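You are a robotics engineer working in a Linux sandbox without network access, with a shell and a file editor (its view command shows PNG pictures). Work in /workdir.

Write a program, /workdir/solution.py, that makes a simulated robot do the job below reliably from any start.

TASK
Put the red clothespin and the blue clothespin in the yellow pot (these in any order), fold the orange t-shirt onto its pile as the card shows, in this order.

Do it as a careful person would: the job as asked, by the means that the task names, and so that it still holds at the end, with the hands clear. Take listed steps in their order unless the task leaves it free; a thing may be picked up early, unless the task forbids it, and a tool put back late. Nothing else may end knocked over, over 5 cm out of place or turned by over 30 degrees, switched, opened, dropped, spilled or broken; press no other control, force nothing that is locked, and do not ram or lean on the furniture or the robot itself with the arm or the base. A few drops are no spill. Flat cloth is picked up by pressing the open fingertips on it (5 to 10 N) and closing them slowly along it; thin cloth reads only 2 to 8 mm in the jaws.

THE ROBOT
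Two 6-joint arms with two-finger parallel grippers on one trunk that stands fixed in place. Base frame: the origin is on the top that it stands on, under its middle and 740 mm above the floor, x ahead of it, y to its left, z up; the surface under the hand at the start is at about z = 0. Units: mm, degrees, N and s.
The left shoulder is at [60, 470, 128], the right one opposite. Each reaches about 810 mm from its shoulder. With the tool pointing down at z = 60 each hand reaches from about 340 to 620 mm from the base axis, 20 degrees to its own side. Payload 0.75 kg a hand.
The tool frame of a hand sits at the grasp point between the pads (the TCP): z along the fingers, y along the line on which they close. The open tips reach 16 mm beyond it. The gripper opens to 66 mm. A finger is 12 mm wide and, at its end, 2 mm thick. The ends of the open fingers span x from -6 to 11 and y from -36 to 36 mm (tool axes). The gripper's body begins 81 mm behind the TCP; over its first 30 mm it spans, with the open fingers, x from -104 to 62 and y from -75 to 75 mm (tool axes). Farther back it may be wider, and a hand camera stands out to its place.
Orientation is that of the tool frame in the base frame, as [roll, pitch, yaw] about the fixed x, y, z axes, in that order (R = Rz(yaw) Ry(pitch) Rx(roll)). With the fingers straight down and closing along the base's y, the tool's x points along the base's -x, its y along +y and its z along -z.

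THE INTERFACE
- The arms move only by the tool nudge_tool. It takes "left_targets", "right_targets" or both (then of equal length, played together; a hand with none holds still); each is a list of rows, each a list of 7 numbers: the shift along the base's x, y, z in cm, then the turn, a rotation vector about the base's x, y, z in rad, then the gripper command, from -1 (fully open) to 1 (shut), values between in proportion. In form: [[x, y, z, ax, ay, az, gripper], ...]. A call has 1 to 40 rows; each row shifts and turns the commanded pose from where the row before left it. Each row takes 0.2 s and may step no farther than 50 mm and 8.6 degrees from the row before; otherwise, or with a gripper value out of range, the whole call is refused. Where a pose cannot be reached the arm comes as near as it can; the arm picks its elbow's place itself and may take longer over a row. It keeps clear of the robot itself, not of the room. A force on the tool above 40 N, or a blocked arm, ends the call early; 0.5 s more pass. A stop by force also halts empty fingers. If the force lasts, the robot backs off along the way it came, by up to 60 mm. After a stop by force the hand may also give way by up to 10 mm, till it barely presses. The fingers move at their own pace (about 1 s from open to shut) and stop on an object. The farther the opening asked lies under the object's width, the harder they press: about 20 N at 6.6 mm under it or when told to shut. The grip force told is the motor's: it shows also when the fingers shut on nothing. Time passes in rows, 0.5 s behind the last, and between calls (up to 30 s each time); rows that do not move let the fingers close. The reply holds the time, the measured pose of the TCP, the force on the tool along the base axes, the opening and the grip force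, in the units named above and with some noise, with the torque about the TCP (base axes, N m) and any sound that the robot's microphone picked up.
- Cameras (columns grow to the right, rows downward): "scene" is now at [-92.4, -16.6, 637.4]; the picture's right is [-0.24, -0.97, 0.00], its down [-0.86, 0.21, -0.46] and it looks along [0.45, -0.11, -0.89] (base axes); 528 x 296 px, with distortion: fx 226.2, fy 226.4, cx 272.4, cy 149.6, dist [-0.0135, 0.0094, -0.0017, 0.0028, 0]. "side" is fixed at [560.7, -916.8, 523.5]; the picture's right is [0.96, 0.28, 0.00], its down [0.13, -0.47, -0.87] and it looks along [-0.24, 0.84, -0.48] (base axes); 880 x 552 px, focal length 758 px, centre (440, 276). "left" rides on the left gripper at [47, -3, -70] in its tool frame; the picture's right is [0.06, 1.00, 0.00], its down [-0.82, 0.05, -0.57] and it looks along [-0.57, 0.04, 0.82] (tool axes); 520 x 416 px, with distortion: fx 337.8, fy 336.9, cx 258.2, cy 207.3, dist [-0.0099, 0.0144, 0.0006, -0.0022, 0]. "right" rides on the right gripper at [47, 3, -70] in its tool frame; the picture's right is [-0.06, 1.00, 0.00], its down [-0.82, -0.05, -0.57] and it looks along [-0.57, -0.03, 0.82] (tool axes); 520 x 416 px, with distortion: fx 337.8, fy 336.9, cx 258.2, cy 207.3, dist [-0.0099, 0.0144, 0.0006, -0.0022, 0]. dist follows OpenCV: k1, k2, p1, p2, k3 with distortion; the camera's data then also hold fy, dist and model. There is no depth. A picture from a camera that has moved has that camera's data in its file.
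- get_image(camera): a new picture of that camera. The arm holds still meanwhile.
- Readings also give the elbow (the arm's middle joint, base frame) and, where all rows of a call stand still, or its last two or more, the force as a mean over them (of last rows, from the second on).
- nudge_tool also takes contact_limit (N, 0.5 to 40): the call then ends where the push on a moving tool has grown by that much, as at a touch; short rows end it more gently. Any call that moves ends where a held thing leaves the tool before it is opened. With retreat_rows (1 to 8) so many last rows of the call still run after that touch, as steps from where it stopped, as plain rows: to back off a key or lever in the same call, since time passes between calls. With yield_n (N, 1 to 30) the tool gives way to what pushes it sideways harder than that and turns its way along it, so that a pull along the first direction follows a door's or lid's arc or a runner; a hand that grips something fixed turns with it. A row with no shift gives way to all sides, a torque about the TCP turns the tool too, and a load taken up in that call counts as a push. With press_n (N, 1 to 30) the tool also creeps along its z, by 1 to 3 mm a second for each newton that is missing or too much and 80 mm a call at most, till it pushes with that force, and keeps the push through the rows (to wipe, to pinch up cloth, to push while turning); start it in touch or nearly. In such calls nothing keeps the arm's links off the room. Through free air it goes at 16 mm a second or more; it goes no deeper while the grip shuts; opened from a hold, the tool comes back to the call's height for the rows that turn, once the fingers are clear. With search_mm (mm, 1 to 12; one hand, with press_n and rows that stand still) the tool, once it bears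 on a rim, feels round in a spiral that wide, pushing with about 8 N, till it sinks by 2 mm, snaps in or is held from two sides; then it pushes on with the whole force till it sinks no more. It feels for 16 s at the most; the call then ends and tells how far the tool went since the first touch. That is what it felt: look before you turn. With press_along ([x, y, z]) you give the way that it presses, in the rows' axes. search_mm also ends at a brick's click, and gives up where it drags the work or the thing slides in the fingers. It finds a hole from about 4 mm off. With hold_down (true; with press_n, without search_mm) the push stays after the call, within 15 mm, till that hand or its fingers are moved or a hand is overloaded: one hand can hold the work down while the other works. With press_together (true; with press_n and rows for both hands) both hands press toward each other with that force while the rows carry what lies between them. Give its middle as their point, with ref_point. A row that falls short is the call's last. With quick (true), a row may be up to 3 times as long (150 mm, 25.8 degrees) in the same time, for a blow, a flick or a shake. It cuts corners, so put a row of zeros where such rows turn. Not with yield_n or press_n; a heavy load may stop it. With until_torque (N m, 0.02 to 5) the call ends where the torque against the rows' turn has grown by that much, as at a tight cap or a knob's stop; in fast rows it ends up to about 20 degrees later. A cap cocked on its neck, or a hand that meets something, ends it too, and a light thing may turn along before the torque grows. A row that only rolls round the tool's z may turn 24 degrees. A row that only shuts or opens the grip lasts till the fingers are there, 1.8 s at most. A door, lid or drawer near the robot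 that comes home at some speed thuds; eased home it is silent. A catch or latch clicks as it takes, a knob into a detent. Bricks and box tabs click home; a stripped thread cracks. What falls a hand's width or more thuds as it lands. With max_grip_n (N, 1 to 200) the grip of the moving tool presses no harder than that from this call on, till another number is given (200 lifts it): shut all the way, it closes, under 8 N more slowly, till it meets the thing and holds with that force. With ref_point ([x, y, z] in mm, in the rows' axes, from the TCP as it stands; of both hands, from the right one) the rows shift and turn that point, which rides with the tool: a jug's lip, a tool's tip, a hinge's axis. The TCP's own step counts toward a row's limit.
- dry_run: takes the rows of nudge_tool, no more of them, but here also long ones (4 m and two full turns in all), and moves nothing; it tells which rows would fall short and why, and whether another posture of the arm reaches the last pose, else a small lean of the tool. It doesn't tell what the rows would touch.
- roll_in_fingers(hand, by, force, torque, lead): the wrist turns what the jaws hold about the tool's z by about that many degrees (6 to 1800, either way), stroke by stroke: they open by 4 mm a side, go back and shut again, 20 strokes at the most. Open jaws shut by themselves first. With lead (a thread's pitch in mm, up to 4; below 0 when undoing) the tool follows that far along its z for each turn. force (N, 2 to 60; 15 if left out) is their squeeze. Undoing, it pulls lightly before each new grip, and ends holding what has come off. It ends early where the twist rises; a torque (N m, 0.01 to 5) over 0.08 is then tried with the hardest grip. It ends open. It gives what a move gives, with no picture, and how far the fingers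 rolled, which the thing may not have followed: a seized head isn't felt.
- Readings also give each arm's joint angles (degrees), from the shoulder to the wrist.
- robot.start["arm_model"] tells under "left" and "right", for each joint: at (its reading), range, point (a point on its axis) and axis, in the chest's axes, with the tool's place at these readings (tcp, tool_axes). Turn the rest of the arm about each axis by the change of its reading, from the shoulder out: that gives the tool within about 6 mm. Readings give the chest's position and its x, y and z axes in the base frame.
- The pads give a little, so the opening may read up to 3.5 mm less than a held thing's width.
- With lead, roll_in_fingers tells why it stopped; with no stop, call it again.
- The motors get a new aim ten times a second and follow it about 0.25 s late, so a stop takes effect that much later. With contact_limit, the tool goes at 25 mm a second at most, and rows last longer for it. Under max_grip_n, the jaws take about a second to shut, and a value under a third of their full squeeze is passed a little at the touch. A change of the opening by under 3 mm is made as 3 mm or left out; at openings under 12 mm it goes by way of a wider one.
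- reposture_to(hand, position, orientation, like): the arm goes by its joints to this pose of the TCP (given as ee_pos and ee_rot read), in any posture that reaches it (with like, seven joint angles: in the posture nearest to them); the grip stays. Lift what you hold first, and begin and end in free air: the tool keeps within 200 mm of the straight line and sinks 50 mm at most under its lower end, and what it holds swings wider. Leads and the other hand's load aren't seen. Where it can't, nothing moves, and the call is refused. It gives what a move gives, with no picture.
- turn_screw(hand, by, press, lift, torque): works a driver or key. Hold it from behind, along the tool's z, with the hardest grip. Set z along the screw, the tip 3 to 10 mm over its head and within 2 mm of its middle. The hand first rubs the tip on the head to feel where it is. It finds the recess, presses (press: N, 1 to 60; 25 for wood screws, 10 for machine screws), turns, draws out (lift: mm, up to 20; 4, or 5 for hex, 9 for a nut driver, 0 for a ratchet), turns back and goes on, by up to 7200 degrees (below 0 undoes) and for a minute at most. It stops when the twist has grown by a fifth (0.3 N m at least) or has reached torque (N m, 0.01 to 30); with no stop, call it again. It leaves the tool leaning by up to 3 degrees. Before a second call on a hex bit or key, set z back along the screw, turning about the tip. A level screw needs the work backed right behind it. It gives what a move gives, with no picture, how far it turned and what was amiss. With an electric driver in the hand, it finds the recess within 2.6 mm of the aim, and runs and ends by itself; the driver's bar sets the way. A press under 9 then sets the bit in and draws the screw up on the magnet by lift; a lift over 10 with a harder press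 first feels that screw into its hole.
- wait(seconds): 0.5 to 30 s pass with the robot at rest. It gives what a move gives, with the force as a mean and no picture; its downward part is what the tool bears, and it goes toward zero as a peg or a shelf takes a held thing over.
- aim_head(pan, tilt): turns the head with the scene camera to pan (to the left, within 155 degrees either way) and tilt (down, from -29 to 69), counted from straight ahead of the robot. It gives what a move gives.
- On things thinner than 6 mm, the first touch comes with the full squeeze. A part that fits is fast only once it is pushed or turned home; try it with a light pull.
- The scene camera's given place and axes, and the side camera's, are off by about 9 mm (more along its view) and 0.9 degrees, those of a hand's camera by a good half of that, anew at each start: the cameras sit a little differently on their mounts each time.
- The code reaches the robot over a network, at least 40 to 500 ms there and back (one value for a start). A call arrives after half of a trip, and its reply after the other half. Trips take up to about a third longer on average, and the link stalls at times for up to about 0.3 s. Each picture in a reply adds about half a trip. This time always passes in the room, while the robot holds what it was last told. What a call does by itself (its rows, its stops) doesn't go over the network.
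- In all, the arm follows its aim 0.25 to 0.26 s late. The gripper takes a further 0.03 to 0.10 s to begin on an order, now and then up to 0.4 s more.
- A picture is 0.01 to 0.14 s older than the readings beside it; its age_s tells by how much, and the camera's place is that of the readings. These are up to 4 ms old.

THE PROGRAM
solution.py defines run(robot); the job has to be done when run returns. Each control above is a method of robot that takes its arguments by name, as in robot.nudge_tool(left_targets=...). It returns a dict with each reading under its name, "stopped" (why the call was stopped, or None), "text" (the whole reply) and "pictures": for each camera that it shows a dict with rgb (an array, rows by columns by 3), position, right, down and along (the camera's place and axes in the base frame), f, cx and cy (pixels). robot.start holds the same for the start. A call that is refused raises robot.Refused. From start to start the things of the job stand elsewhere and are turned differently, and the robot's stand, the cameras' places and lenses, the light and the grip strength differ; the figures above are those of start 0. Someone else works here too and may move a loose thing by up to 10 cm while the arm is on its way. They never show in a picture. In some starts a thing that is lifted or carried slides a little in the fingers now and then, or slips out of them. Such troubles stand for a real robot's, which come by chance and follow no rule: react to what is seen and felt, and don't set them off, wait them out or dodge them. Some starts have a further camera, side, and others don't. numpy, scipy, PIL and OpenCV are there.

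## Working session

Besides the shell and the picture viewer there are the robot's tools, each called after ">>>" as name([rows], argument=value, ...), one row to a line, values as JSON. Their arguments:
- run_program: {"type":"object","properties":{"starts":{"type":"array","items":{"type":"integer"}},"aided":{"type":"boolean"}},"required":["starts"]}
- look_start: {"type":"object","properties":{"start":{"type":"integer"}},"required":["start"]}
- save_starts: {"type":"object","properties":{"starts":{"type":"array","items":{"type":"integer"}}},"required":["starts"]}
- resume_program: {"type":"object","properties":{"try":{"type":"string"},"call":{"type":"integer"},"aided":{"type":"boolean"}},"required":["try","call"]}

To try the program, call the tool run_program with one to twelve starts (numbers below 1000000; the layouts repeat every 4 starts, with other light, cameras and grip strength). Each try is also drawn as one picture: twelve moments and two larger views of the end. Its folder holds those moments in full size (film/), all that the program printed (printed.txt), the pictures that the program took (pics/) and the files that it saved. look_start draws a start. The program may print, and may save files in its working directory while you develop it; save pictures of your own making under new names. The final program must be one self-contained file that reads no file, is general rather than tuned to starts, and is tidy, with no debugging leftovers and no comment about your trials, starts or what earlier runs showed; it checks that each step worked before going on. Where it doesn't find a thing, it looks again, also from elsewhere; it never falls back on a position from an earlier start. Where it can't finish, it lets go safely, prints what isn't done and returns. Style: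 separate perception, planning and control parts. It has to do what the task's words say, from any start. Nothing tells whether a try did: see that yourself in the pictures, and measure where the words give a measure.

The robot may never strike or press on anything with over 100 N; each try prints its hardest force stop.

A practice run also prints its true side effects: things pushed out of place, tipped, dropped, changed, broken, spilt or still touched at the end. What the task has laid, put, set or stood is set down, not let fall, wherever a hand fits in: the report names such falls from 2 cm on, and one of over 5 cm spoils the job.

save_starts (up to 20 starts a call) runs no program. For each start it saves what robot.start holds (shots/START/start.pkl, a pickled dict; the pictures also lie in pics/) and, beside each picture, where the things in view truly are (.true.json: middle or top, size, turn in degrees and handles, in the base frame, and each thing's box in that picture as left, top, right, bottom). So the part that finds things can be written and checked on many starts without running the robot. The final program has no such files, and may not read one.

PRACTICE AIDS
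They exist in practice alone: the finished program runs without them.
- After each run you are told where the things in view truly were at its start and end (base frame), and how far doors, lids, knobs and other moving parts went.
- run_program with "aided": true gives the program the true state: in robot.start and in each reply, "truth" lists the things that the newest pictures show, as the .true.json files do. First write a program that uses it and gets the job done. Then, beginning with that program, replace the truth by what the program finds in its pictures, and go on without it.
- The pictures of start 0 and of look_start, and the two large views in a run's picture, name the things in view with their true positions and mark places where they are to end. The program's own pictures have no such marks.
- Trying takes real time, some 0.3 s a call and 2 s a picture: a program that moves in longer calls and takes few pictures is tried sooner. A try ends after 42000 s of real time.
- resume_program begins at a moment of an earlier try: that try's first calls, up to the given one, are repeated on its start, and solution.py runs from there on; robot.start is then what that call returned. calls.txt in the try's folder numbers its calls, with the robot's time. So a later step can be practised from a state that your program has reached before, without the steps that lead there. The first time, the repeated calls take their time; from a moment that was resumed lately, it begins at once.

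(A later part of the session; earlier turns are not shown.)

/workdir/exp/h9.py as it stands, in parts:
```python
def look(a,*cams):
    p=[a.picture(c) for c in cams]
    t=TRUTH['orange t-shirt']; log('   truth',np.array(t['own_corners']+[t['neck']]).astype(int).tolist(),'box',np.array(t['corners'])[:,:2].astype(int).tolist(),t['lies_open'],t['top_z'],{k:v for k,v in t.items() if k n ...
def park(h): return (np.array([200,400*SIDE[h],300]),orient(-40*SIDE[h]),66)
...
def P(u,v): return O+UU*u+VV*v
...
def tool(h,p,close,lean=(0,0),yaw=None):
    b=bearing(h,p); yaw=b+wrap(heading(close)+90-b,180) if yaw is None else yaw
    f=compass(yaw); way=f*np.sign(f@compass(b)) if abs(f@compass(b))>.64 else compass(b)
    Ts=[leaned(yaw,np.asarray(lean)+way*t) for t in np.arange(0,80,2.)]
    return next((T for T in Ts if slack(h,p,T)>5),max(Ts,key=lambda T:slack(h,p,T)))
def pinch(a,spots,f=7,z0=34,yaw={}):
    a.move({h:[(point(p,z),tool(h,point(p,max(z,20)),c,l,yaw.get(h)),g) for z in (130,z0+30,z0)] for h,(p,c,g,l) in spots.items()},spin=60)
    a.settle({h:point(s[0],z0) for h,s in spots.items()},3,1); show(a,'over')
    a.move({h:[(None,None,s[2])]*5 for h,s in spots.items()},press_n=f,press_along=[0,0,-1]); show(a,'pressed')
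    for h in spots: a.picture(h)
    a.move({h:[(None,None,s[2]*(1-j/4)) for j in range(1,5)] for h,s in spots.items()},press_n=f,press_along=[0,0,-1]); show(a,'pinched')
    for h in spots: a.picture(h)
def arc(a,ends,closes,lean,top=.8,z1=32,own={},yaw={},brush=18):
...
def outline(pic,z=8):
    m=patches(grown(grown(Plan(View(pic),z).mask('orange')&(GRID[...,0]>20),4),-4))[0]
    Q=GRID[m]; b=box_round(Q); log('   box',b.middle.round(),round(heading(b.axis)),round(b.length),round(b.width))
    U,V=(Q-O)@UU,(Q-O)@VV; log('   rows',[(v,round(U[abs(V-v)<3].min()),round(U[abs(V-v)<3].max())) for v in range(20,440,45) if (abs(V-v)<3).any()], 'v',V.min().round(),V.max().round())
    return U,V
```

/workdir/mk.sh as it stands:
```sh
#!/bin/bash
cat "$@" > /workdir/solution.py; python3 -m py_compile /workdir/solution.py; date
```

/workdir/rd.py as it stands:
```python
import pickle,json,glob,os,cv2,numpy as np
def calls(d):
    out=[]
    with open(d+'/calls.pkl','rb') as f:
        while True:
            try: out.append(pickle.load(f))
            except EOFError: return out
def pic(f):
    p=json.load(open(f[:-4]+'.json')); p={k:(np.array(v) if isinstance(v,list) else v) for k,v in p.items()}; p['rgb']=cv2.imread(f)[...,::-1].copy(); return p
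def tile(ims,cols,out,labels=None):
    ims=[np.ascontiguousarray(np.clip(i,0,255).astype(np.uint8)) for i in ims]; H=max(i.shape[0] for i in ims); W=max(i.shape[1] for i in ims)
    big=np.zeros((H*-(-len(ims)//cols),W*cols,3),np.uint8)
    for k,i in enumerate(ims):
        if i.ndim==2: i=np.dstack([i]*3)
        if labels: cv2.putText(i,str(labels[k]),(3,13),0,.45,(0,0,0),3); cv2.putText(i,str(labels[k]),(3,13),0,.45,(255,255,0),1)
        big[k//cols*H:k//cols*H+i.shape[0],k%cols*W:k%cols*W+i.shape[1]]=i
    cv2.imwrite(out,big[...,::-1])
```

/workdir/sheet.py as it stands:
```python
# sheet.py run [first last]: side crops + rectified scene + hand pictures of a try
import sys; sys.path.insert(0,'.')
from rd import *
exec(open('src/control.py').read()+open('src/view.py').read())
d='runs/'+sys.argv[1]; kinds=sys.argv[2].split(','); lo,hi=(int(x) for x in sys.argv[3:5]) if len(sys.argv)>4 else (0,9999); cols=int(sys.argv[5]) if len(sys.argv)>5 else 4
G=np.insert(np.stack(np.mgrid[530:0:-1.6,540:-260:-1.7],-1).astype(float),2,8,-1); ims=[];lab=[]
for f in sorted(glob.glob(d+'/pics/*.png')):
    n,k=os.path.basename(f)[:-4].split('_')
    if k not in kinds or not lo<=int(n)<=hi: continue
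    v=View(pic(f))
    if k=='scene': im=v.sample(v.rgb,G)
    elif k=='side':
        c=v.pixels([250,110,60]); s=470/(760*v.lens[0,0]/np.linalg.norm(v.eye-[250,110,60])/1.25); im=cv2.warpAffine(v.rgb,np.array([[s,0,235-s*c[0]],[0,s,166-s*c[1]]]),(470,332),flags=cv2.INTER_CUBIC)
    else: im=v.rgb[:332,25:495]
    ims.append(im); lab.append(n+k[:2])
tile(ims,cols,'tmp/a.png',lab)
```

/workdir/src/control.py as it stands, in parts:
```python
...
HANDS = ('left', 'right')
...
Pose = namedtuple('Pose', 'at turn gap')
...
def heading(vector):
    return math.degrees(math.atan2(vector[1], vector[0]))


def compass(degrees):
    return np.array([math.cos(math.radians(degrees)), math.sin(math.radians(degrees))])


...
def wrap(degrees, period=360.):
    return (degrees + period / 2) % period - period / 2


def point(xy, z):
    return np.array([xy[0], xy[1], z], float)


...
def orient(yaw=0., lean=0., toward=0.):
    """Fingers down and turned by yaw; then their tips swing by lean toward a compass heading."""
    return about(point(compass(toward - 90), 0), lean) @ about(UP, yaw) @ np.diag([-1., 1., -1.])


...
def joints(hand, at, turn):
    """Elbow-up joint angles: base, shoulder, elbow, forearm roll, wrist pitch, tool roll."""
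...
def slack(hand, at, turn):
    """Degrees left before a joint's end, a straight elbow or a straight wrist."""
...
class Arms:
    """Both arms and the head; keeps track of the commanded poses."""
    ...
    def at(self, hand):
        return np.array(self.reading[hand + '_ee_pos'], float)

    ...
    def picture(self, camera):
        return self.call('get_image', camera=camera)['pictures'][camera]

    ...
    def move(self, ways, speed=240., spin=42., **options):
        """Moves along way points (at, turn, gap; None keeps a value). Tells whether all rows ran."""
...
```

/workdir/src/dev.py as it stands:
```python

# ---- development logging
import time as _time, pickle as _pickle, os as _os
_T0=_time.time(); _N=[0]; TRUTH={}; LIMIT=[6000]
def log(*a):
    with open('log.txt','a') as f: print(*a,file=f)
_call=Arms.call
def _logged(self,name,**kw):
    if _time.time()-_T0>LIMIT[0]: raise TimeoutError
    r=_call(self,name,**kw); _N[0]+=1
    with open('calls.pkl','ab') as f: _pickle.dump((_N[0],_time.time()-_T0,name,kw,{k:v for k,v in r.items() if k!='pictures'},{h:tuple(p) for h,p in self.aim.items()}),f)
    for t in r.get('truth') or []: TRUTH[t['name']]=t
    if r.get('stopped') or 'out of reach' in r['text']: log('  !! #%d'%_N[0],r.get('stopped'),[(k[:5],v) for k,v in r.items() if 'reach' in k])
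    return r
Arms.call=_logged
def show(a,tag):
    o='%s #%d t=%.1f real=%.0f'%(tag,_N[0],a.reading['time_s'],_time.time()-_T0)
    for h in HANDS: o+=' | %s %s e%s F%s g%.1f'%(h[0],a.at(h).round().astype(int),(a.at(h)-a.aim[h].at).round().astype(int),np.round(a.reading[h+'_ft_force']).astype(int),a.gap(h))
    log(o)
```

>>> resume_program(try="011_start9", call=51, aided=true)

```text
start 9: the program ran to its end; ended at 138 s after 35 calls; force stops 0; side effects: none; picture: runs/012_start9/film.png
truly, at the start (base frame, mm): red clothespin middle [408.0, -382.0, 9.0], turned 75.0 degrees; yellow pot top [251.0, -377.0, 4.0], turned 71.0 degrees; blue clothespin middle [385.0, -325.0, 9.0], turned 90.0 degrees; orange t-shirt middle [284.0, -12.0, 34.0], its own corners (two of the hem, then the upper outer ends) [[278.0, -53.0, 1.0], [258.0, -3.0, 2.0], [277.0, 103.0, 1.0], [343.0, -50.0, 1.0]], the middle of its top edge [276.0, 24.0, 44.0], 18% lying open; folded green t-shirt middle [318.0, 414.0, 31.0], turned 73.0 degrees; folded blue t-shirt middle [308.0, 412.0, 10.0], turned 70.0 degrees; pot middle [251.0, -377.0, 20.0], turned 71.0 degrees
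truly, at the end (base frame, mm): red clothespin middle [408.0, -382.0, 9.0], turned 75.0 degrees; yellow pot top [251.0, -377.0, 4.0], turned 71.0 degrees; blue clothespin middle [385.0, -325.0, 9.0], turned 90.0 degrees; orange t-shirt middle [211.0, 143.0, 13.0], its own corners (two of the hem, then the upper outer ends) [[173.0, 194.0, 32.0], [233.0, 245.0, 37.0], [188.0, 138.0, 19.0], [224.0, 161.0, 5.0]], the middle of its top edge [202.0, 221.0, 2.0], 25% lying open; folded green t-shirt middle [318.0, 414.0, 31.0], turned 73.0 degrees; pot middle [251.0, -377.0, 20.0], turned 71.0 degrees; folded blue t-shirt middle [308.0, 412.0, 10.0], turned 70.0 degrees
truly, parts that move: green mailer front wall turns from 90 (shut) to 0 (open) degrees: 0 at the start, 0 to 0 on the way, 0 at the end; green mailer right front ear turns from 90 (shut) to 0 (open) degrees: -0 at the start, -0 to -0 on the way, -0 at the end
```

```bash
cd /workdir; cat runs/012_start9/log.txt; python3 sheet.py 012_start9 scene,side,left,right 0 999 4; python3 - <<'E'
import cv2
im=cv2.imread('/workdir/tmp/a.png'); print(im.shape)
E
sed -n '52,$p' runs/012_start9/calls.txt | tr '\n' ';'
```

```text
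over #2 t=82.9 real=563 | l [415 151  28] e[ -1   6 -10] F[-6  5  0] g43.7 | r [ 377 -150   29] e[ -3  -6 -11] F[-4 -7  1] g44.0
pressed #3 t=84.6 real=587 | l [418 147  20] e[0 0 0] F[ 2 -1  7] g43.7 | r [ 380 -147   18] e[0 0 0] F[1 0 3] g44.0
pinched #6 t=91.9 real=714 | l [417 144  19] e[0 0 0] F[ 2 -4  9] g1.9 | r [ 378 -145   17] e[0 0 0] F[-3 -2  9] g4.1
   truth [[239, -192, 8], [331, -169, 43], [317, 142, 98], [218, 164, 9], [194, 225, 2]] box [[334, -184], [328, 218], [98, 203], [168, -203]] 0.6 103.0 {}
folded #11 t=96.9 real=798 | l [192 116  30] e[ 3  3 -2] F[ 1 -1  3] g1.9 | r [ 277 -165   28] e[ 1 -1 -4] F[1 1 3] g4.1
   truth [[233, -195, 8], [281, -178, 19], [198, 118, 36], [218, 164, 8], [194, 225, 2]] box [[320, -190], [283, 232], [99, 202], [162, -203]] 0.52 42.0 {}
   truth [[233, -195, 8], [271, -177, 18], [189, 117, 41], [218, 164, 6], [194, 225, 2]] box [[323, -188], [283, 232], [99, 202], [162, -203]] 0.53 44.0 {}
   box [216.  10.] -83 429 199
   rows [(20, -82, 84), (65, -81, 90), (110, -80, 92), (155, -79, 97), (200, -80, 99), (245, -79, 104), (290, -82, 105), (335, -85, 105), (380, -89, 100)] v -17.0 413.0
over #19 t=106.3 real=871 | l [ 314 -169   33] e[  0   7 -18] F[-8 17  0] g50.0 | r [ 174 -192   34] e[ 2 -1 -4] F[0 0 3] g50.0
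pressed #20 t=108.0 real=895 | l [ 315 -171   25] e[0 0 0] F[1 0 4] g50.0 | r [ 174 -191   20] e[0 0 0] F[0 0 2] g50.0
pinched #23 t=120.2 real=1131 | l [ 304 -180   25] e[0 0 0] F[-5  5  9] g4.4 | r [ 177 -190   19] e[0 0 0] F[ 2 -2  8] g5.9
   truth [[186, -23, 126], [259, 14, 122], [194, 107, 40], [224, 155, 6], [199, 216, 2]] box [[322, -2], [289, 222], [100, 189], [147, -34]] 0.32 153.0 {}
folded #28 t=126.5 real=1254 | l [258 209  37] e[ 6  4 -5] F[-3 -3  3] g4.1 | r [126 178  33] e[11 -4 -9] F[ 2 -2  3] g3.7
   truth [[169, 173, 16], [241, 214, 24], [187, 137, 19], [223, 160, 5], [200, 220, 2]] box [[317, 72], [270, 238], [97, 194], [137, 50]] 0.24 49.0 {}
   truth [[173, 194, 32], [233, 245, 37], [188, 138, 19], [224, 161, 5], [202, 221, 2]] box [[316, 71], [272, 259], [111, 226], [137, 51]] 0.25 54.0 {}
   box [201. 140.] -78 204 193
   rows [(245, -67, 110), (290, -80, 107), (335, -86, 105), (380, -88, 100), (425, 34, 95)] v 232.0 433.0
(1660, 1884, 3)
52 82.1 s nudge_tool;53 82.9 s nudge_tool;54 84.6 s nudge_tool;55 84.7 s get_image;56 85.0 s get_image;57 91.9 s nudge_tool;58 92.0 s get_image;59 92.3 s get_image;60 94.5 s nudge_tool;61 94.6 s get_image;62 96.9 s nudge_tool;63 97.1 s get_image;64 97.3 s get_image;65 97.5 s get_image;66 101.1 s nudge_tool;67 101.2 s get_image;68 101.5 s get_image;69 105.5 s nudge_tool;70 106.3 s nudge_tool;71 108.0 s nudge_tool;72 108.3 s get_image;73 108.5 s get_image;74 120.2 s nudge_tool;75 120.3 s get_image;76 120.6 s get_image;77 123.5 s nudge_tool;78 123.7 s get_image;79 126.5 s nudge_tool;80 126.6 s get_image;81 126.8 s get_image;82 127.0 s get_image;83 136.2 s nudge_tool;84 136.3 s get_image;85 136.5 s get_image;86 137.5 s nudge_tool;
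```

View /workdir/tmp/a.png

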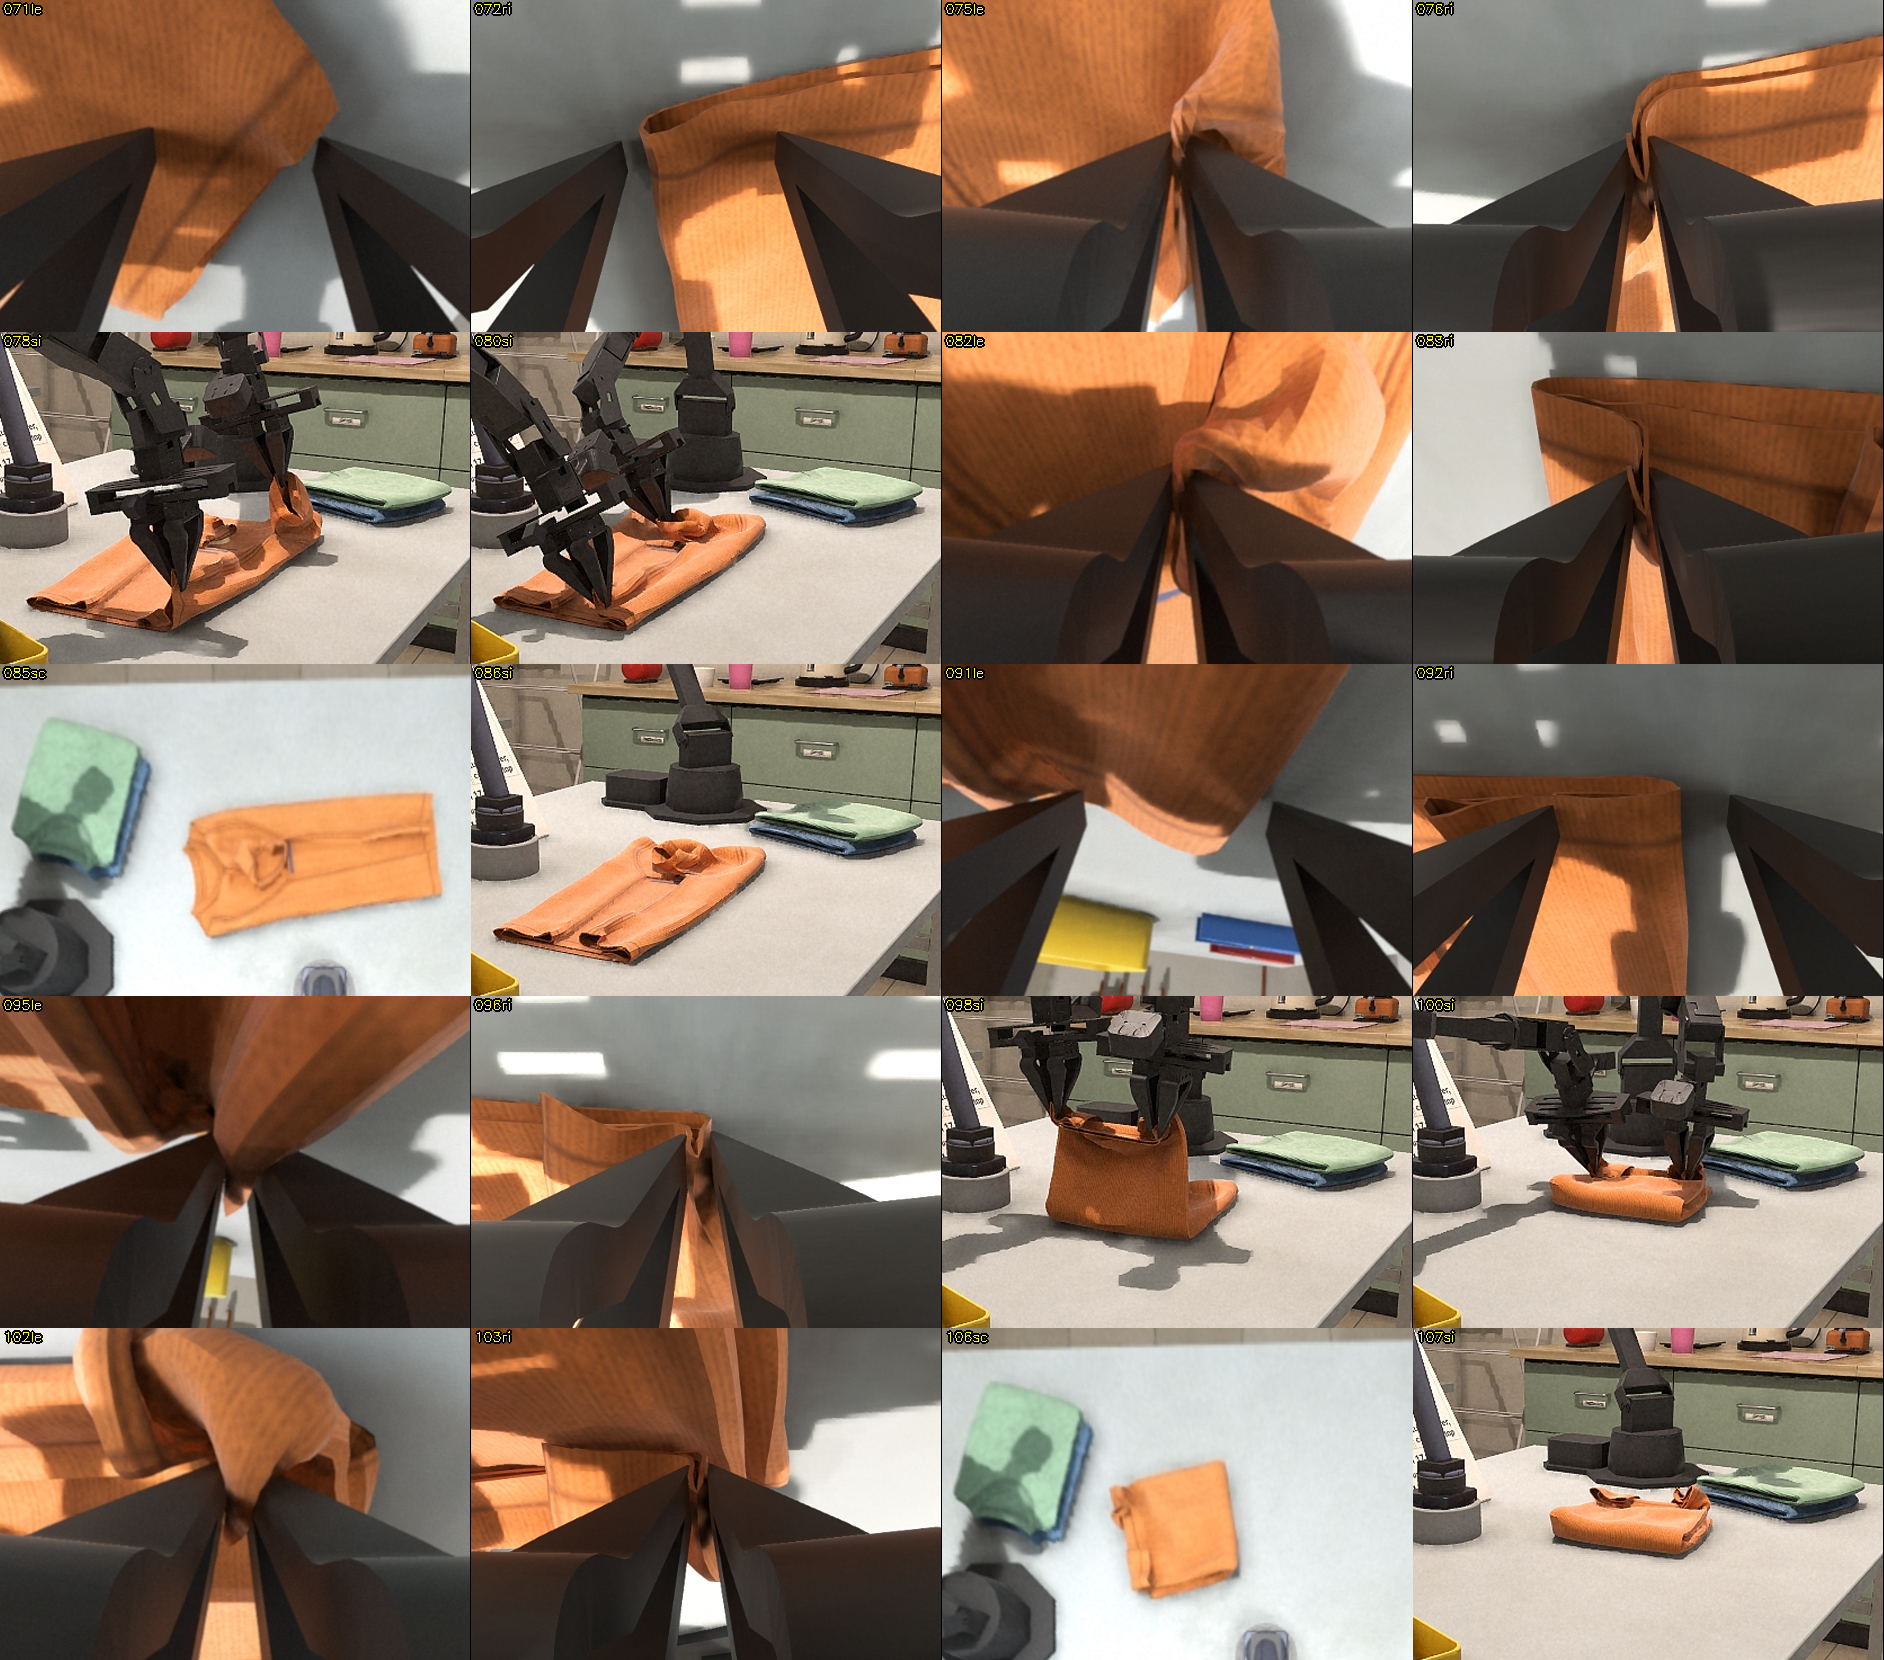

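```bash
cd /workdir
python3 - <<'E'
import re
s=open('/workdir/exp/h9.py').read()
s=s.replace("a.move({h:[(None,None,s[2]*(1-j/4)) for j in range(1,5)] for h,s in spots.items()},press_n=f,press_along=[0,0,-1]); show(a,'pinched')","a.move({h:[(None,None,0)] for h,s in spots.items()},press_n=f,press_along=[0,0,-1]); show(a,'pinched')")
s+='''
PILE=np.array([318.,414]); AX=compass(-17)
def transfer(a,edge,inward,yaw,face,travel,hang,bite=38,gap=56,lean1=0,scoop=8,drag=25,half=114):
    h='left'; p=edge+inward*(bite-gap/2)
    pinch(a,{h:(p,inward,gap,inward*scoop)},z0=48,yaw={h:yaw})
    def pose(q,z,y,l=(0,0)): return (point(q,z),tool(h,point(q,z),None,l,y),None)
    p=a.at(h)[:2]; top=hang+16+42+22
    a.move({h:[pose(p+inward*hang*(1-math.cos(t))*.8,26+(top-26)*math.sin(t),yaw) for t in np.radians([25,55,90])]},speed=170); show(a,'up'); look(a,'side','scene',h)
    turn=wrap(heading(-travel)-heading(face)); y1=yaw+turn; log('turn',turn)
    s0=PILE-travel*(half+drag); s1=PILE+travel*(half-bite+12); q=a.aim[h].at[:2]
    a.move({h:[pose((q+s0)/2+[40,0],top+10,yaw+turn/2),pose(s0,top,y1)]},speed=200,spin=60); show(a,'there'); look(a,'side','scene')
    L=np.linalg.norm(s1-s0); zt=hang+16+42
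    way=[pose(s0+travel*L*f,76+(zt-76)*g,y1,-travel*lean1*f) for f,g in((.1,1),(.35,.8),(.6,.52),(.85,.18),(1,0))]
    a.move({h:way[:3]},speed=130); look(a,'side')
    a.move({h:way[3:]},speed=130); show(a,'laid'); look(a,'side',h)
    n=point(travel,0); at=a.aim[h].at
    a.move({h:[(None,None,26),(at+[0,0,10]+n*22,None,None),pose(at[:2]+travel*22,200,y1),(np.array([170,200,320.]),orient(-50),66)]},spin=60)
    look(a,'scene','side',h)
    a.move({h:[(point(PILE-[40,0],300),orient(0),66)]},speed=300,spin=60); look(a,h)
'''
open('/workdir/exp/h9.py','w').write(s)
E
cat > exp/e10.py <<'E'
def go(robot):
    a=Arms(robot); no=np.zeros(2)
    a.aim={h:Pose(*park(h)) for h in HANDS}
    pinch(a,{'right':(P(3,-4),VV,44,no)},z0=36)
    U,V=outline(arc(a,{'right':P(6,352)},{'right':VV},0,.75,42,brush=28),15)
    a.move({'left':[(None,)*3]})
    e=abs(V-V.min()-25)<8; u=(U[e].min()+U[e].max())/2; v0=V[abs(U-u)<20].min()+3
    transfer(a,P(u,v0),VV,9,-VV,AX,V.max()-v0-28,lean1=20)
    a.move({'left':[(None,)*3]})
E
./mk.sh src/control.py src/view.py src/see.py src/dev.py exp/h9.py exp/e10.py; python3 - <<'E'
exec(open('/workdir/solution.py').read())
for h,p,z,y,l in [('right',P(6,352),42,189,(0,0)),('right',P(6,380),160,9,(0,0)),('left',P(0,200),30,9,VV*8),('left',P(0,350),275,9,(0,0)),('left',PILE-AX*139,275,-107,(0,0)),('left',PILE-AX*100,240,-107,(0,0)),('left',PILE+AX*88,76,-107,-AX*20),('left',PILE+AX*110,200,-107,(0,0)),('left',PILE-AX*88,76,73,(0,0)),('left',PILE-AX*88,76,73,AX*20),('left',PILE-[40,0],300,0,(0,0))]:
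        T=tool(h,point(p,z),None,l,y); print(h,p.round(),z,T[:,2].round(2),T[:,1].round(2),joints(h,point(p,z),T).round(),round(slack(h,point(p,z),T)))
E
```

```text
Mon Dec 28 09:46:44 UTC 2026
right [193. 162.] 42 [ 0.07  0.33 -0.94] [ 0.17 -0.93 -0.32] [ 78.  54.  41.  -0.  65. 111.] 7
right [189. 189.] 160 [ 0.11  0.58 -0.81] [-0.19  0.81  0.55] [ 79.  45.  40.   0.  59. -70.] 6
left [211.  11.] 30 [-0.02  0.14 -0.99] [-0.15  0.98  0.14] [-72.  37.  73.  -1.  78.  82.] 33
left [188. 159.] 275 [ 0.  0. -1.] [-0.16  0.99  0.  ] [-68.  -4.  86.   0.  98.  77.] 27
left [185. 455.] 275 [ 0.  0. -1.] [ 0.96 -0.29  0.  ] [  -7.  -43.  116.    0.  107. -100.] 18
left [222. 443.] 240 [ 0.  0. -1.] [ 0.96 -0.29  0.  ] [ -9. -37. 120.   0.  97. -98.] 28
left [402. 388.] 76 [-0.33  0.1  -0.94] [ 0.9  -0.27 -0.34] [-14.  18.  98.  -1.  84. -93.] 41
left [423. 382.] 200 [ 0.  0. -1.] [ 0.96 -0.29  0.  ] [-14.   3.  92.   0.  85. -93.] 40
left [234. 440.] 76 [ 0.  0. -1.] [-0.96  0.29  0.  ] [-10. -28. 147.   0.  61.  83.] 23
left [234. 440.] 76 [ 0.33 -0.1  -0.94] [-0.9   0.27 -0.34] [ -5. -44. 158.   5.  47.  75.] 12
left [278. 414.] 300 [ 0.  0. -1.] [0. 1. 0.] [-14. -24. 100.   0. 104.  14.] 21
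```

>>> resume_program(try="012_start9", call=66, aided=true)

```text
start 9: the program ran to its end; ended at 141 s after 40 calls; force stops 0; side effects: none; picture: runs/013_start9/film.png
truly, at the start (base frame, mm): red clothespin middle [408.0, -382.0, 9.0], turned 75.0 degrees; yellow pot top [251.0, -377.0, 4.0], turned 71.0 degrees; blue clothespin middle [385.0, -325.0, 9.0], turned 90.0 degrees; orange t-shirt middle [284.0, -12.0, 34.0], its own corners (two of the hem, then the upper outer ends) [[278.0, -53.0, 1.0], [258.0, -3.0, 2.0], [277.0, 103.0, 1.0], [343.0, -50.0, 1.0]], the middle of its top edge [276.0, 24.0, 44.0], 18% lying open; folded green t-shirt middle [318.0, 414.0, 31.0], turned 73.0 degrees; folded blue t-shirt middle [308.0, 412.0, 10.0], turned 70.0 degrees; pot middle [251.0, -377.0, 20.0], turned 71.0 degrees
truly, at the end (base frame, mm): red clothespin middle [408.0, -382.0, 9.0], turned 75.0 degrees; blue clothespin middle [385.0, -325.0, 9.0], turned 90.0 degrees; orange t-shirt middle [225.0, 68.0, 10.0], its own corners (two of the hem, then the upper outer ends) [[180.0, 137.0, 35.0], [334.0, -45.0, 25.0], [187.0, 115.0, 24.0], [218.0, 165.0, 6.0]], the middle of its top edge [194.0, 225.0, 2.0], 39% lying open; folded green t-shirt middle [318.0, 414.0, 31.0], turned 73.0 degrees; folded blue t-shirt middle [308.0, 412.0, 10.0], turned 70.0 degrees; folding card middle [-159.0, -24.0, 133.0], turned 90.0 degrees
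truly, parts that move: green mailer front wall turns from 90 (shut) to 0 (open) degrees: 0 at the start, 0 to 0 on the way, 0 at the end; green mailer right front ear turns from 90 (shut) to 0 (open) degrees: -0 at the start, -0 to -0 on the way, -0 at the end
```

```bash
cd /workdir; cat runs/013_start9/log.txt; python3 sheet.py 013_start9 scene,side,left,right 0 999 5; sed -n '67,$p' runs/013_start9/calls.txt | tr '\n' ';'
```

```text
over #2 t=104.4 real=277 | l [202 399 293] e[ 2 -1 -7] F[ 0 -1 -3] g65.9 | r [ 245 -191   32] e[ 3 -2 -7] F[3 3 0] g44.0
pressed #3 t=106.1 real=294 | l [202 399 293] e[ 2 -1 -7] F[-1 -1 -2] g65.9 | r [ 245 -190   20] e[0 0 0] F[1 0 3] g44.0
pinched #5 t=108.4 real=344 | l [201 399 293] e[ 1 -1 -7] F[-1 -1 -2] g65.9 | r [ 246 -189   17] e[0 0 0] F[-2 -2 13] g1.1
   truth [[204, -16, 145], [301, -118, 15], [189, 117, 41], [218, 164, 6], [194, 225, 2]] box [[323, -174], [283, 232], [98, 202], [153, -74]] 0.45 145.0 {}
  !! #9 stopped in row 9 (right hand): the held thing left the tool; the commanded pose is now the measured one []
folded #9 t=114.7 real=500 | l [202 399 294] e[ 2 -1 -6] F[ 0 -2  1] g65.9 | r [195 149  54] e[0 0 0] F[ 2 11  1] g0.0
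   truth [[180, 137, 35], [334, -45, 25], [187, 115, 24], [218, 165, 6], [194, 225, 2]] box [[359, -34], [283, 232], [95, 198], [147, -35]] 0.39 46.0 {}
  !! #12 None [('right', 'row 2 (row 2: the arm is stretched; short by 9.0 mm and 0.0 degrees)')]
   truth [[180, 137, 35], [334, -45, 25], [187, 115, 24], [218, 165, 6], [194, 225, 2]] box [[353, -43], [283, 232], [95, 198], [147, -35]] 0.39 45.0 {}
   box [186.  72.] -80 298 153
   rows [(155, -75, 37), (200, -82, 59), (245, -81, 37), (290, -84, 56), (335, -89, 18), (380, -93, 29)] v 117.0 412.0
  !! #16 None [('left ', 'row 5 (row 5: the arm would meet the other arm; short by 15.0 mm and 2.0 degrees)')]
  !! #17 None [('left ', 'row 1 (row 1: the arm would meet the other arm; short by 22.0 mm and 0.0 degrees)')]
over #17 t=120.7 real=530 | l [207 206 214] e[0 0 0] F[-1  5 -3] g55.9 | r [193 169  68] e[0 0 0] F[-1 -4  2] g15.9
  !! #18 None [('left ', "row 1 (row 1: the arm would meet the robot's body; short by 0.0 mm and 0.0 degrees)")]
pressed #18 t=121.6 real=533 | l [207 206 214] e[0 0 0] F[-1  5 -2] g55.9 | r [193 169  68] e[0 0 0] F[-1 -4  2] g15.9
pinched #20 t=123.5 real=538 | l [208 204 212] e[0 0 0] F[0 2 1] g0.0 | r [193 169  68] e[0 0 0] F[-1 -4  2] g15.9
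  !! #22 None [('left ', 'row 3 (row 3: the arm would meet the other arm; short by 5.0 mm and 3.0 degrees)')]
up #22 t=125.0 real=544 | l [206 209 185] e[0 0 0] F[ 3 -7 13] g0.0 | r [190 167  51] e[ -4  -2 -18] F[ 0  1 -8] g15.9
   truth [[180, 137, 35], [334, -45, 25], [187, 115, 24], [218, 165, 6], [194, 225, 2]] box [[353, -43], [283, 232], [95, 198], [147, -35]] 0.39 45.0 {}
turn -115.91603673826478
there #26 t=128.6 real=559 | l [188 460 332] e[ 3  6 -6] F[ 1 -1  5] g0.0 | r [189 168  52] e[ -4  -1 -16] F[ 0  2 -3] g15.9
   truth [[180, 137, 35], [334, -45, 25], [187, 115, 24], [218, 165, 6], [194, 225, 2]] box [[353, -43], [283, 232], [95, 198], [147, -35]] 0.39 45.0 {}
   truth [[180, 137, 35], [334, -45, 25], [187, 115, 24], [218, 165, 6], [194, 225, 2]] box [[353, -43], [283, 232], [95, 198], [147, -35]] 0.39 45.0 {}
laid #31 t=133.8 real=578 | l [398 397  65] e[ -4   9 -11] F[-8  2  0] g0.0 | r [190 169  52] e[ -4   0 -17] F[ 1  7 -4] g15.9
   truth [[180, 137, 35], [334, -45, 25], [187, 115, 24], [218, 165, 6], [194, 225, 2]] box [[353, -43], [283, 232], [95, 198], [147, -35]] 0.39 45.0 {}
   truth [[180, 137, 35], [334, -45, 25], [187, 115, 24], [218, 165, 6], [194, 225, 2]] box [[353, -43], [283, 232], [95, 198], [147, -35]] 0.39 45.0 {}
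   truth [[180, 137, 35], [334, -45, 25], [187, 115, 24], [218, 165, 6], [194, 225, 2]] box [[353, -43], [283, 232], [95, 198], [147, -35]] 0.39 45.0 {}
67 103.6 s nudge_tool;68 104.4 s nudge_tool;69 106.1 s nudge_tool;70 106.2 s get_image;71 108.4 s nudge_tool;72 108.6 s get_image;73 111.3 s nudge_tool;74 111.5 s get_image;75 114.7 s nudge_tool;76 114.9 s get_image;77 115.1 s get_image;78 116.6 s nudge_tool;79 116.8 s get_image;80 117.0 s get_image;81 118.0 s nudge_tool;82 119.9 s nudge_tool;83 120.7 s nudge_tool;84 121.6 s nudge_tool;85 121.8 s get_image;86 123.5 s nudge_tool;87 123.6 s get_image;88 125.0 s nudge_tool;89 125.2 s get_image;90 125.4 s get_image;91 125.6 s get_image;92 128.6 s nudge_tool;93 128.7 s get_image;94 128.9 s get_image;95 131.5 s nudge_tool;96 131.7 s get_image;97 133.8 s nudge_tool;98 133.9 s get_image;99 134.2 s get_image;100 137.7 s nudge_tool;101 137.9 s get_image;102 138.1 s get_image;103 138.4 s get_image;104 140.1 s nudge_tool;105 140.3 s get_image;106 141.2 s nudge_tool;
```

View /workdir/tmp/a.png

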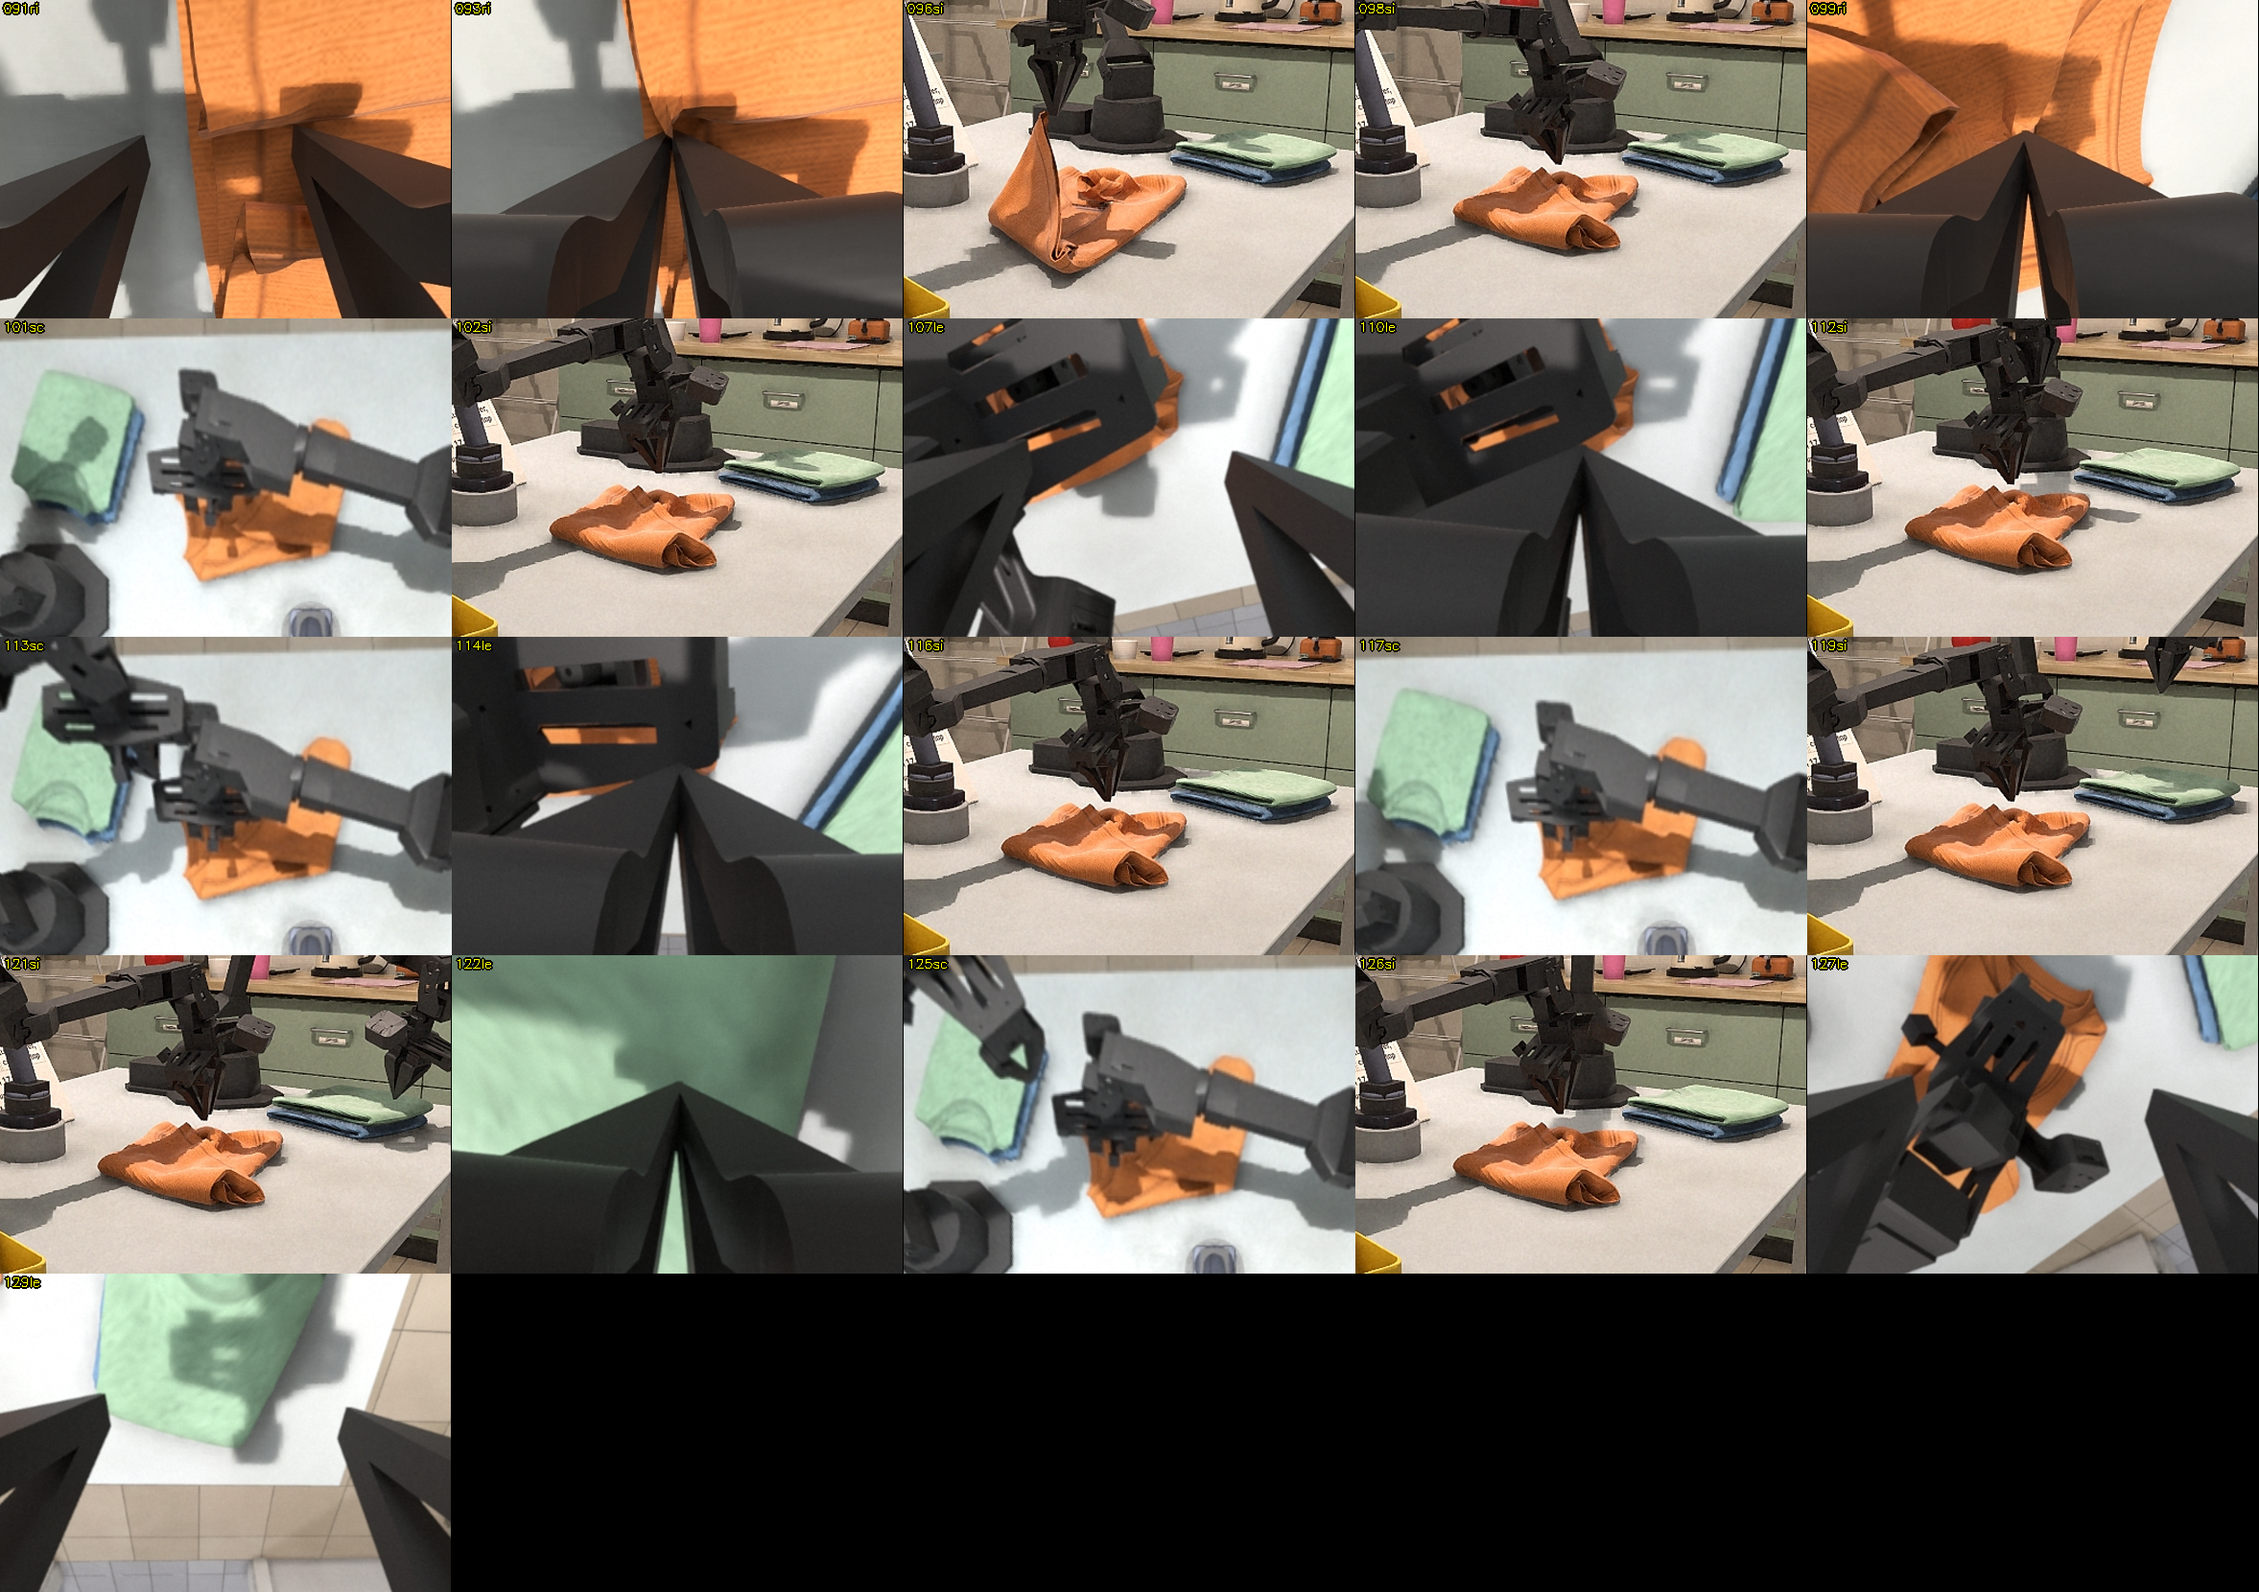

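```bash
cd /workdir
cat > exp/e11.py <<'E'
def go(robot):
    a=Arms(robot); no=np.zeros(2)
    a.aim={h:Pose(*park(h)) for h in HANDS}
    U,V=outline(a.picture('scene'),15)
    transfer(a,P(10,244),VV,9,-VV,AX,150,lean1=20,half=88)
    a.move({'left':[(None,)*3]})
E
./mk.sh src/control.py src/view.py src/see.py src/dev.py exp/h9.py exp/e11.py
```

```text
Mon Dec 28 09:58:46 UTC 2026
```

>>> resume_program(try="012_start9", call=83, aided=true)

```text
start 9: the program ran to its end; ended at 162 s after 26 calls; force stops 0; side effects: child tee is still touched; picture: runs/014_start9/film.png
truly, at the start (base frame, mm): red clothespin middle [408.0, -382.0, 9.0], turned 75.0 degrees; yellow pot top [251.0, -377.0, 4.0], turned 71.0 degrees; blue clothespin middle [385.0, -325.0, 9.0], turned 90.0 degrees; orange t-shirt middle [284.0, -12.0, 34.0], its own corners (two of the hem, then the upper outer ends) [[278.0, -53.0, 1.0], [258.0, -3.0, 2.0], [277.0, 103.0, 1.0], [343.0, -50.0, 1.0]], the middle of its top edge [276.0, 24.0, 44.0], 18% lying open; folded green t-shirt middle [318.0, 414.0, 31.0], turned 73.0 degrees; folded blue t-shirt middle [308.0, 412.0, 10.0], turned 70.0 degrees; pot middle [251.0, -377.0, 20.0], turned 71.0 degrees
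truly, at the end (base frame, mm): red clothespin middle [408.0, -382.0, 9.0], turned 75.0 degrees; yellow pot top [251.0, -377.0, 4.0], turned 71.0 degrees; blue clothespin middle [385.0, -325.0, 9.0], turned 90.0 degrees; orange t-shirt middle [289.0, 405.0, 61.0], its own corners (two of the hem, then the upper outer ends) [[167.0, 419.0, 41.0], [251.0, 317.0, 2.0], [300.0, 435.0, 50.0], [271.0, 411.0, 65.0]], the middle of its top edge [220.0, 399.0, 51.0], 21% lying open; folded green t-shirt middle [318.0, 414.0, 31.0], turned 73.0 degrees; folded blue t-shirt middle [308.0, 412.0, 10.0], turned 70.0 degrees; pot middle [251.0, -377.0, 20.0], turned 71.0 degrees
truly, parts that move: green mailer front wall turns from 90 (shut) to 0 (open) degrees: 0 at the start, 0 to 0 on the way, 0 at the end; green mailer right front ear turns from 90 (shut) to 0 (open) degrees: -0 at the start, -0 to -0 on the way, -0 at the end
```

```bash
cd /workdir; cat runs/014_start9/log.txt; python3 sheet.py 014_start9 scene,side,left,right 0 999 4; sed -n '84,$p' runs/014_start9/calls.txt | tr '\n' ';'
```

```text
   box [201. 139.] -77 204 192
   rows [(245, -69, 110), (290, -80, 107), (335, -86, 105), (380, -88, 100), (425, 34, 95)] v 232.0 433.0
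over #3 t=140.3 real=907 | l [211  69  43] e[ 10  10 -11] F[-3  8  0] g55.9 | r [ 194 -401  295] e[-6 -1 -5] F[ 0  1 -3] g65.5
pressed #4 t=141.9 real=940 | l [212  66  32] e[0 0 0] F[ 1 -1  4] g55.9 | r [ 194 -401  295] e[-6 -1 -5] F[ 1  3 -2] g65.5
pinched #6 t=144.4 real=1015 | l [212  64  27] e[0 0 0] F[ 0  0 11] g4.1 | r [ 194 -401  295] e[-6 -1 -5] F[ 0  2 -2] g65.5
up #8 t=147.2 real=1104 | l [194 178 222] e[ 0 -4 -8] F[ 2 -8  3] g3.7 | r [ 194 -401  296] e[-6 -1 -4] F[ 0  2 -2] g65.5
   truth [[166, 216, 2], [216, 236, 2], [178, 192, 128], [210, 189, 97], [185, 196, 40]] box [[271, 123], [265, 259], [110, 221], [135, 131]] 0.12 218.0 {}
turn -115.91603673826478
there #12 t=150.5 real=1187 | l [209 445 228] e[-1 -2 -2] F[ 4 -1  3] g3.7 | r [ 194 -401  296] e[-6 -1 -4] F[ 0  2 -1] g65.5
   truth [[162, 408, 8], [247, 313, 2], [235, 443, 134], [229, 407, 113], [212, 394, 53]] box [[284, 319], [218, 518], [129, 425], [237, 306]] 0.13 226.0 {}
   truth [[158, 403, 11], [249, 315, 2], [275, 445, 59], [248, 422, 53], [214, 395, 47]] box [[325, 490], [193, 484], [158, 403], [288, 320]] 0.16 147.0 {}
laid #17 t=154.9 real=1314 | l [370 398  70] e[-8  2 -6] F[-10   2   3] g4.1 | r [ 194 -401  296] e[-6 -1 -4] F[ 0  1 -1] g65.5
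   truth [[167, 417, 41], [251, 317, 2], [300, 434, 50], [273, 410, 65], [220, 398, 51]] box [[386, 472], [171, 445], [218, 324], [329, 308]] 0.21 104.0 {}
   truth [[167, 419, 41], [251, 317, 2], [300, 435, 50], [271, 411, 65], [220, 399, 51]] box [[386, 474], [177, 452], [213, 330], [328, 307]] 0.21 102.0 {}
   truth [[167, 419, 41], [251, 317, 2], [300, 435, 50], [271, 411, 65], [220, 399, 51]] box [[386, 474], [177, 452], [213, 330], [328, 307]] 0.21 102.0 {}
84 136.3 s get_image;85 139.3 s nudge_tool;86 140.3 s nudge_tool;87 141.9 s nudge_tool;88 142.1 s get_image;89 144.4 s nudge_tool;90 144.6 s get_image;91 147.2 s nudge_tool;92 147.3 s get_image;93 147.6 s get_image;94 147.8 s get_image;95 150.5 s nudge_tool;96 150.6 s get_image;97 150.8 s get_image;98 153.0 s nudge_tool;99 153.2 s get_image;100 154.9 s nudge_tool;101 155.1 s get_image;102 155.3 s get_image;103 158.8 s nudge_tool;104 159.0 s get_image;105 159.3 s get_image;106 159.5 s get_image;107 161.3 s nudge_tool;108 161.4 s get_image;109 162.4 s nudge_tool;
```

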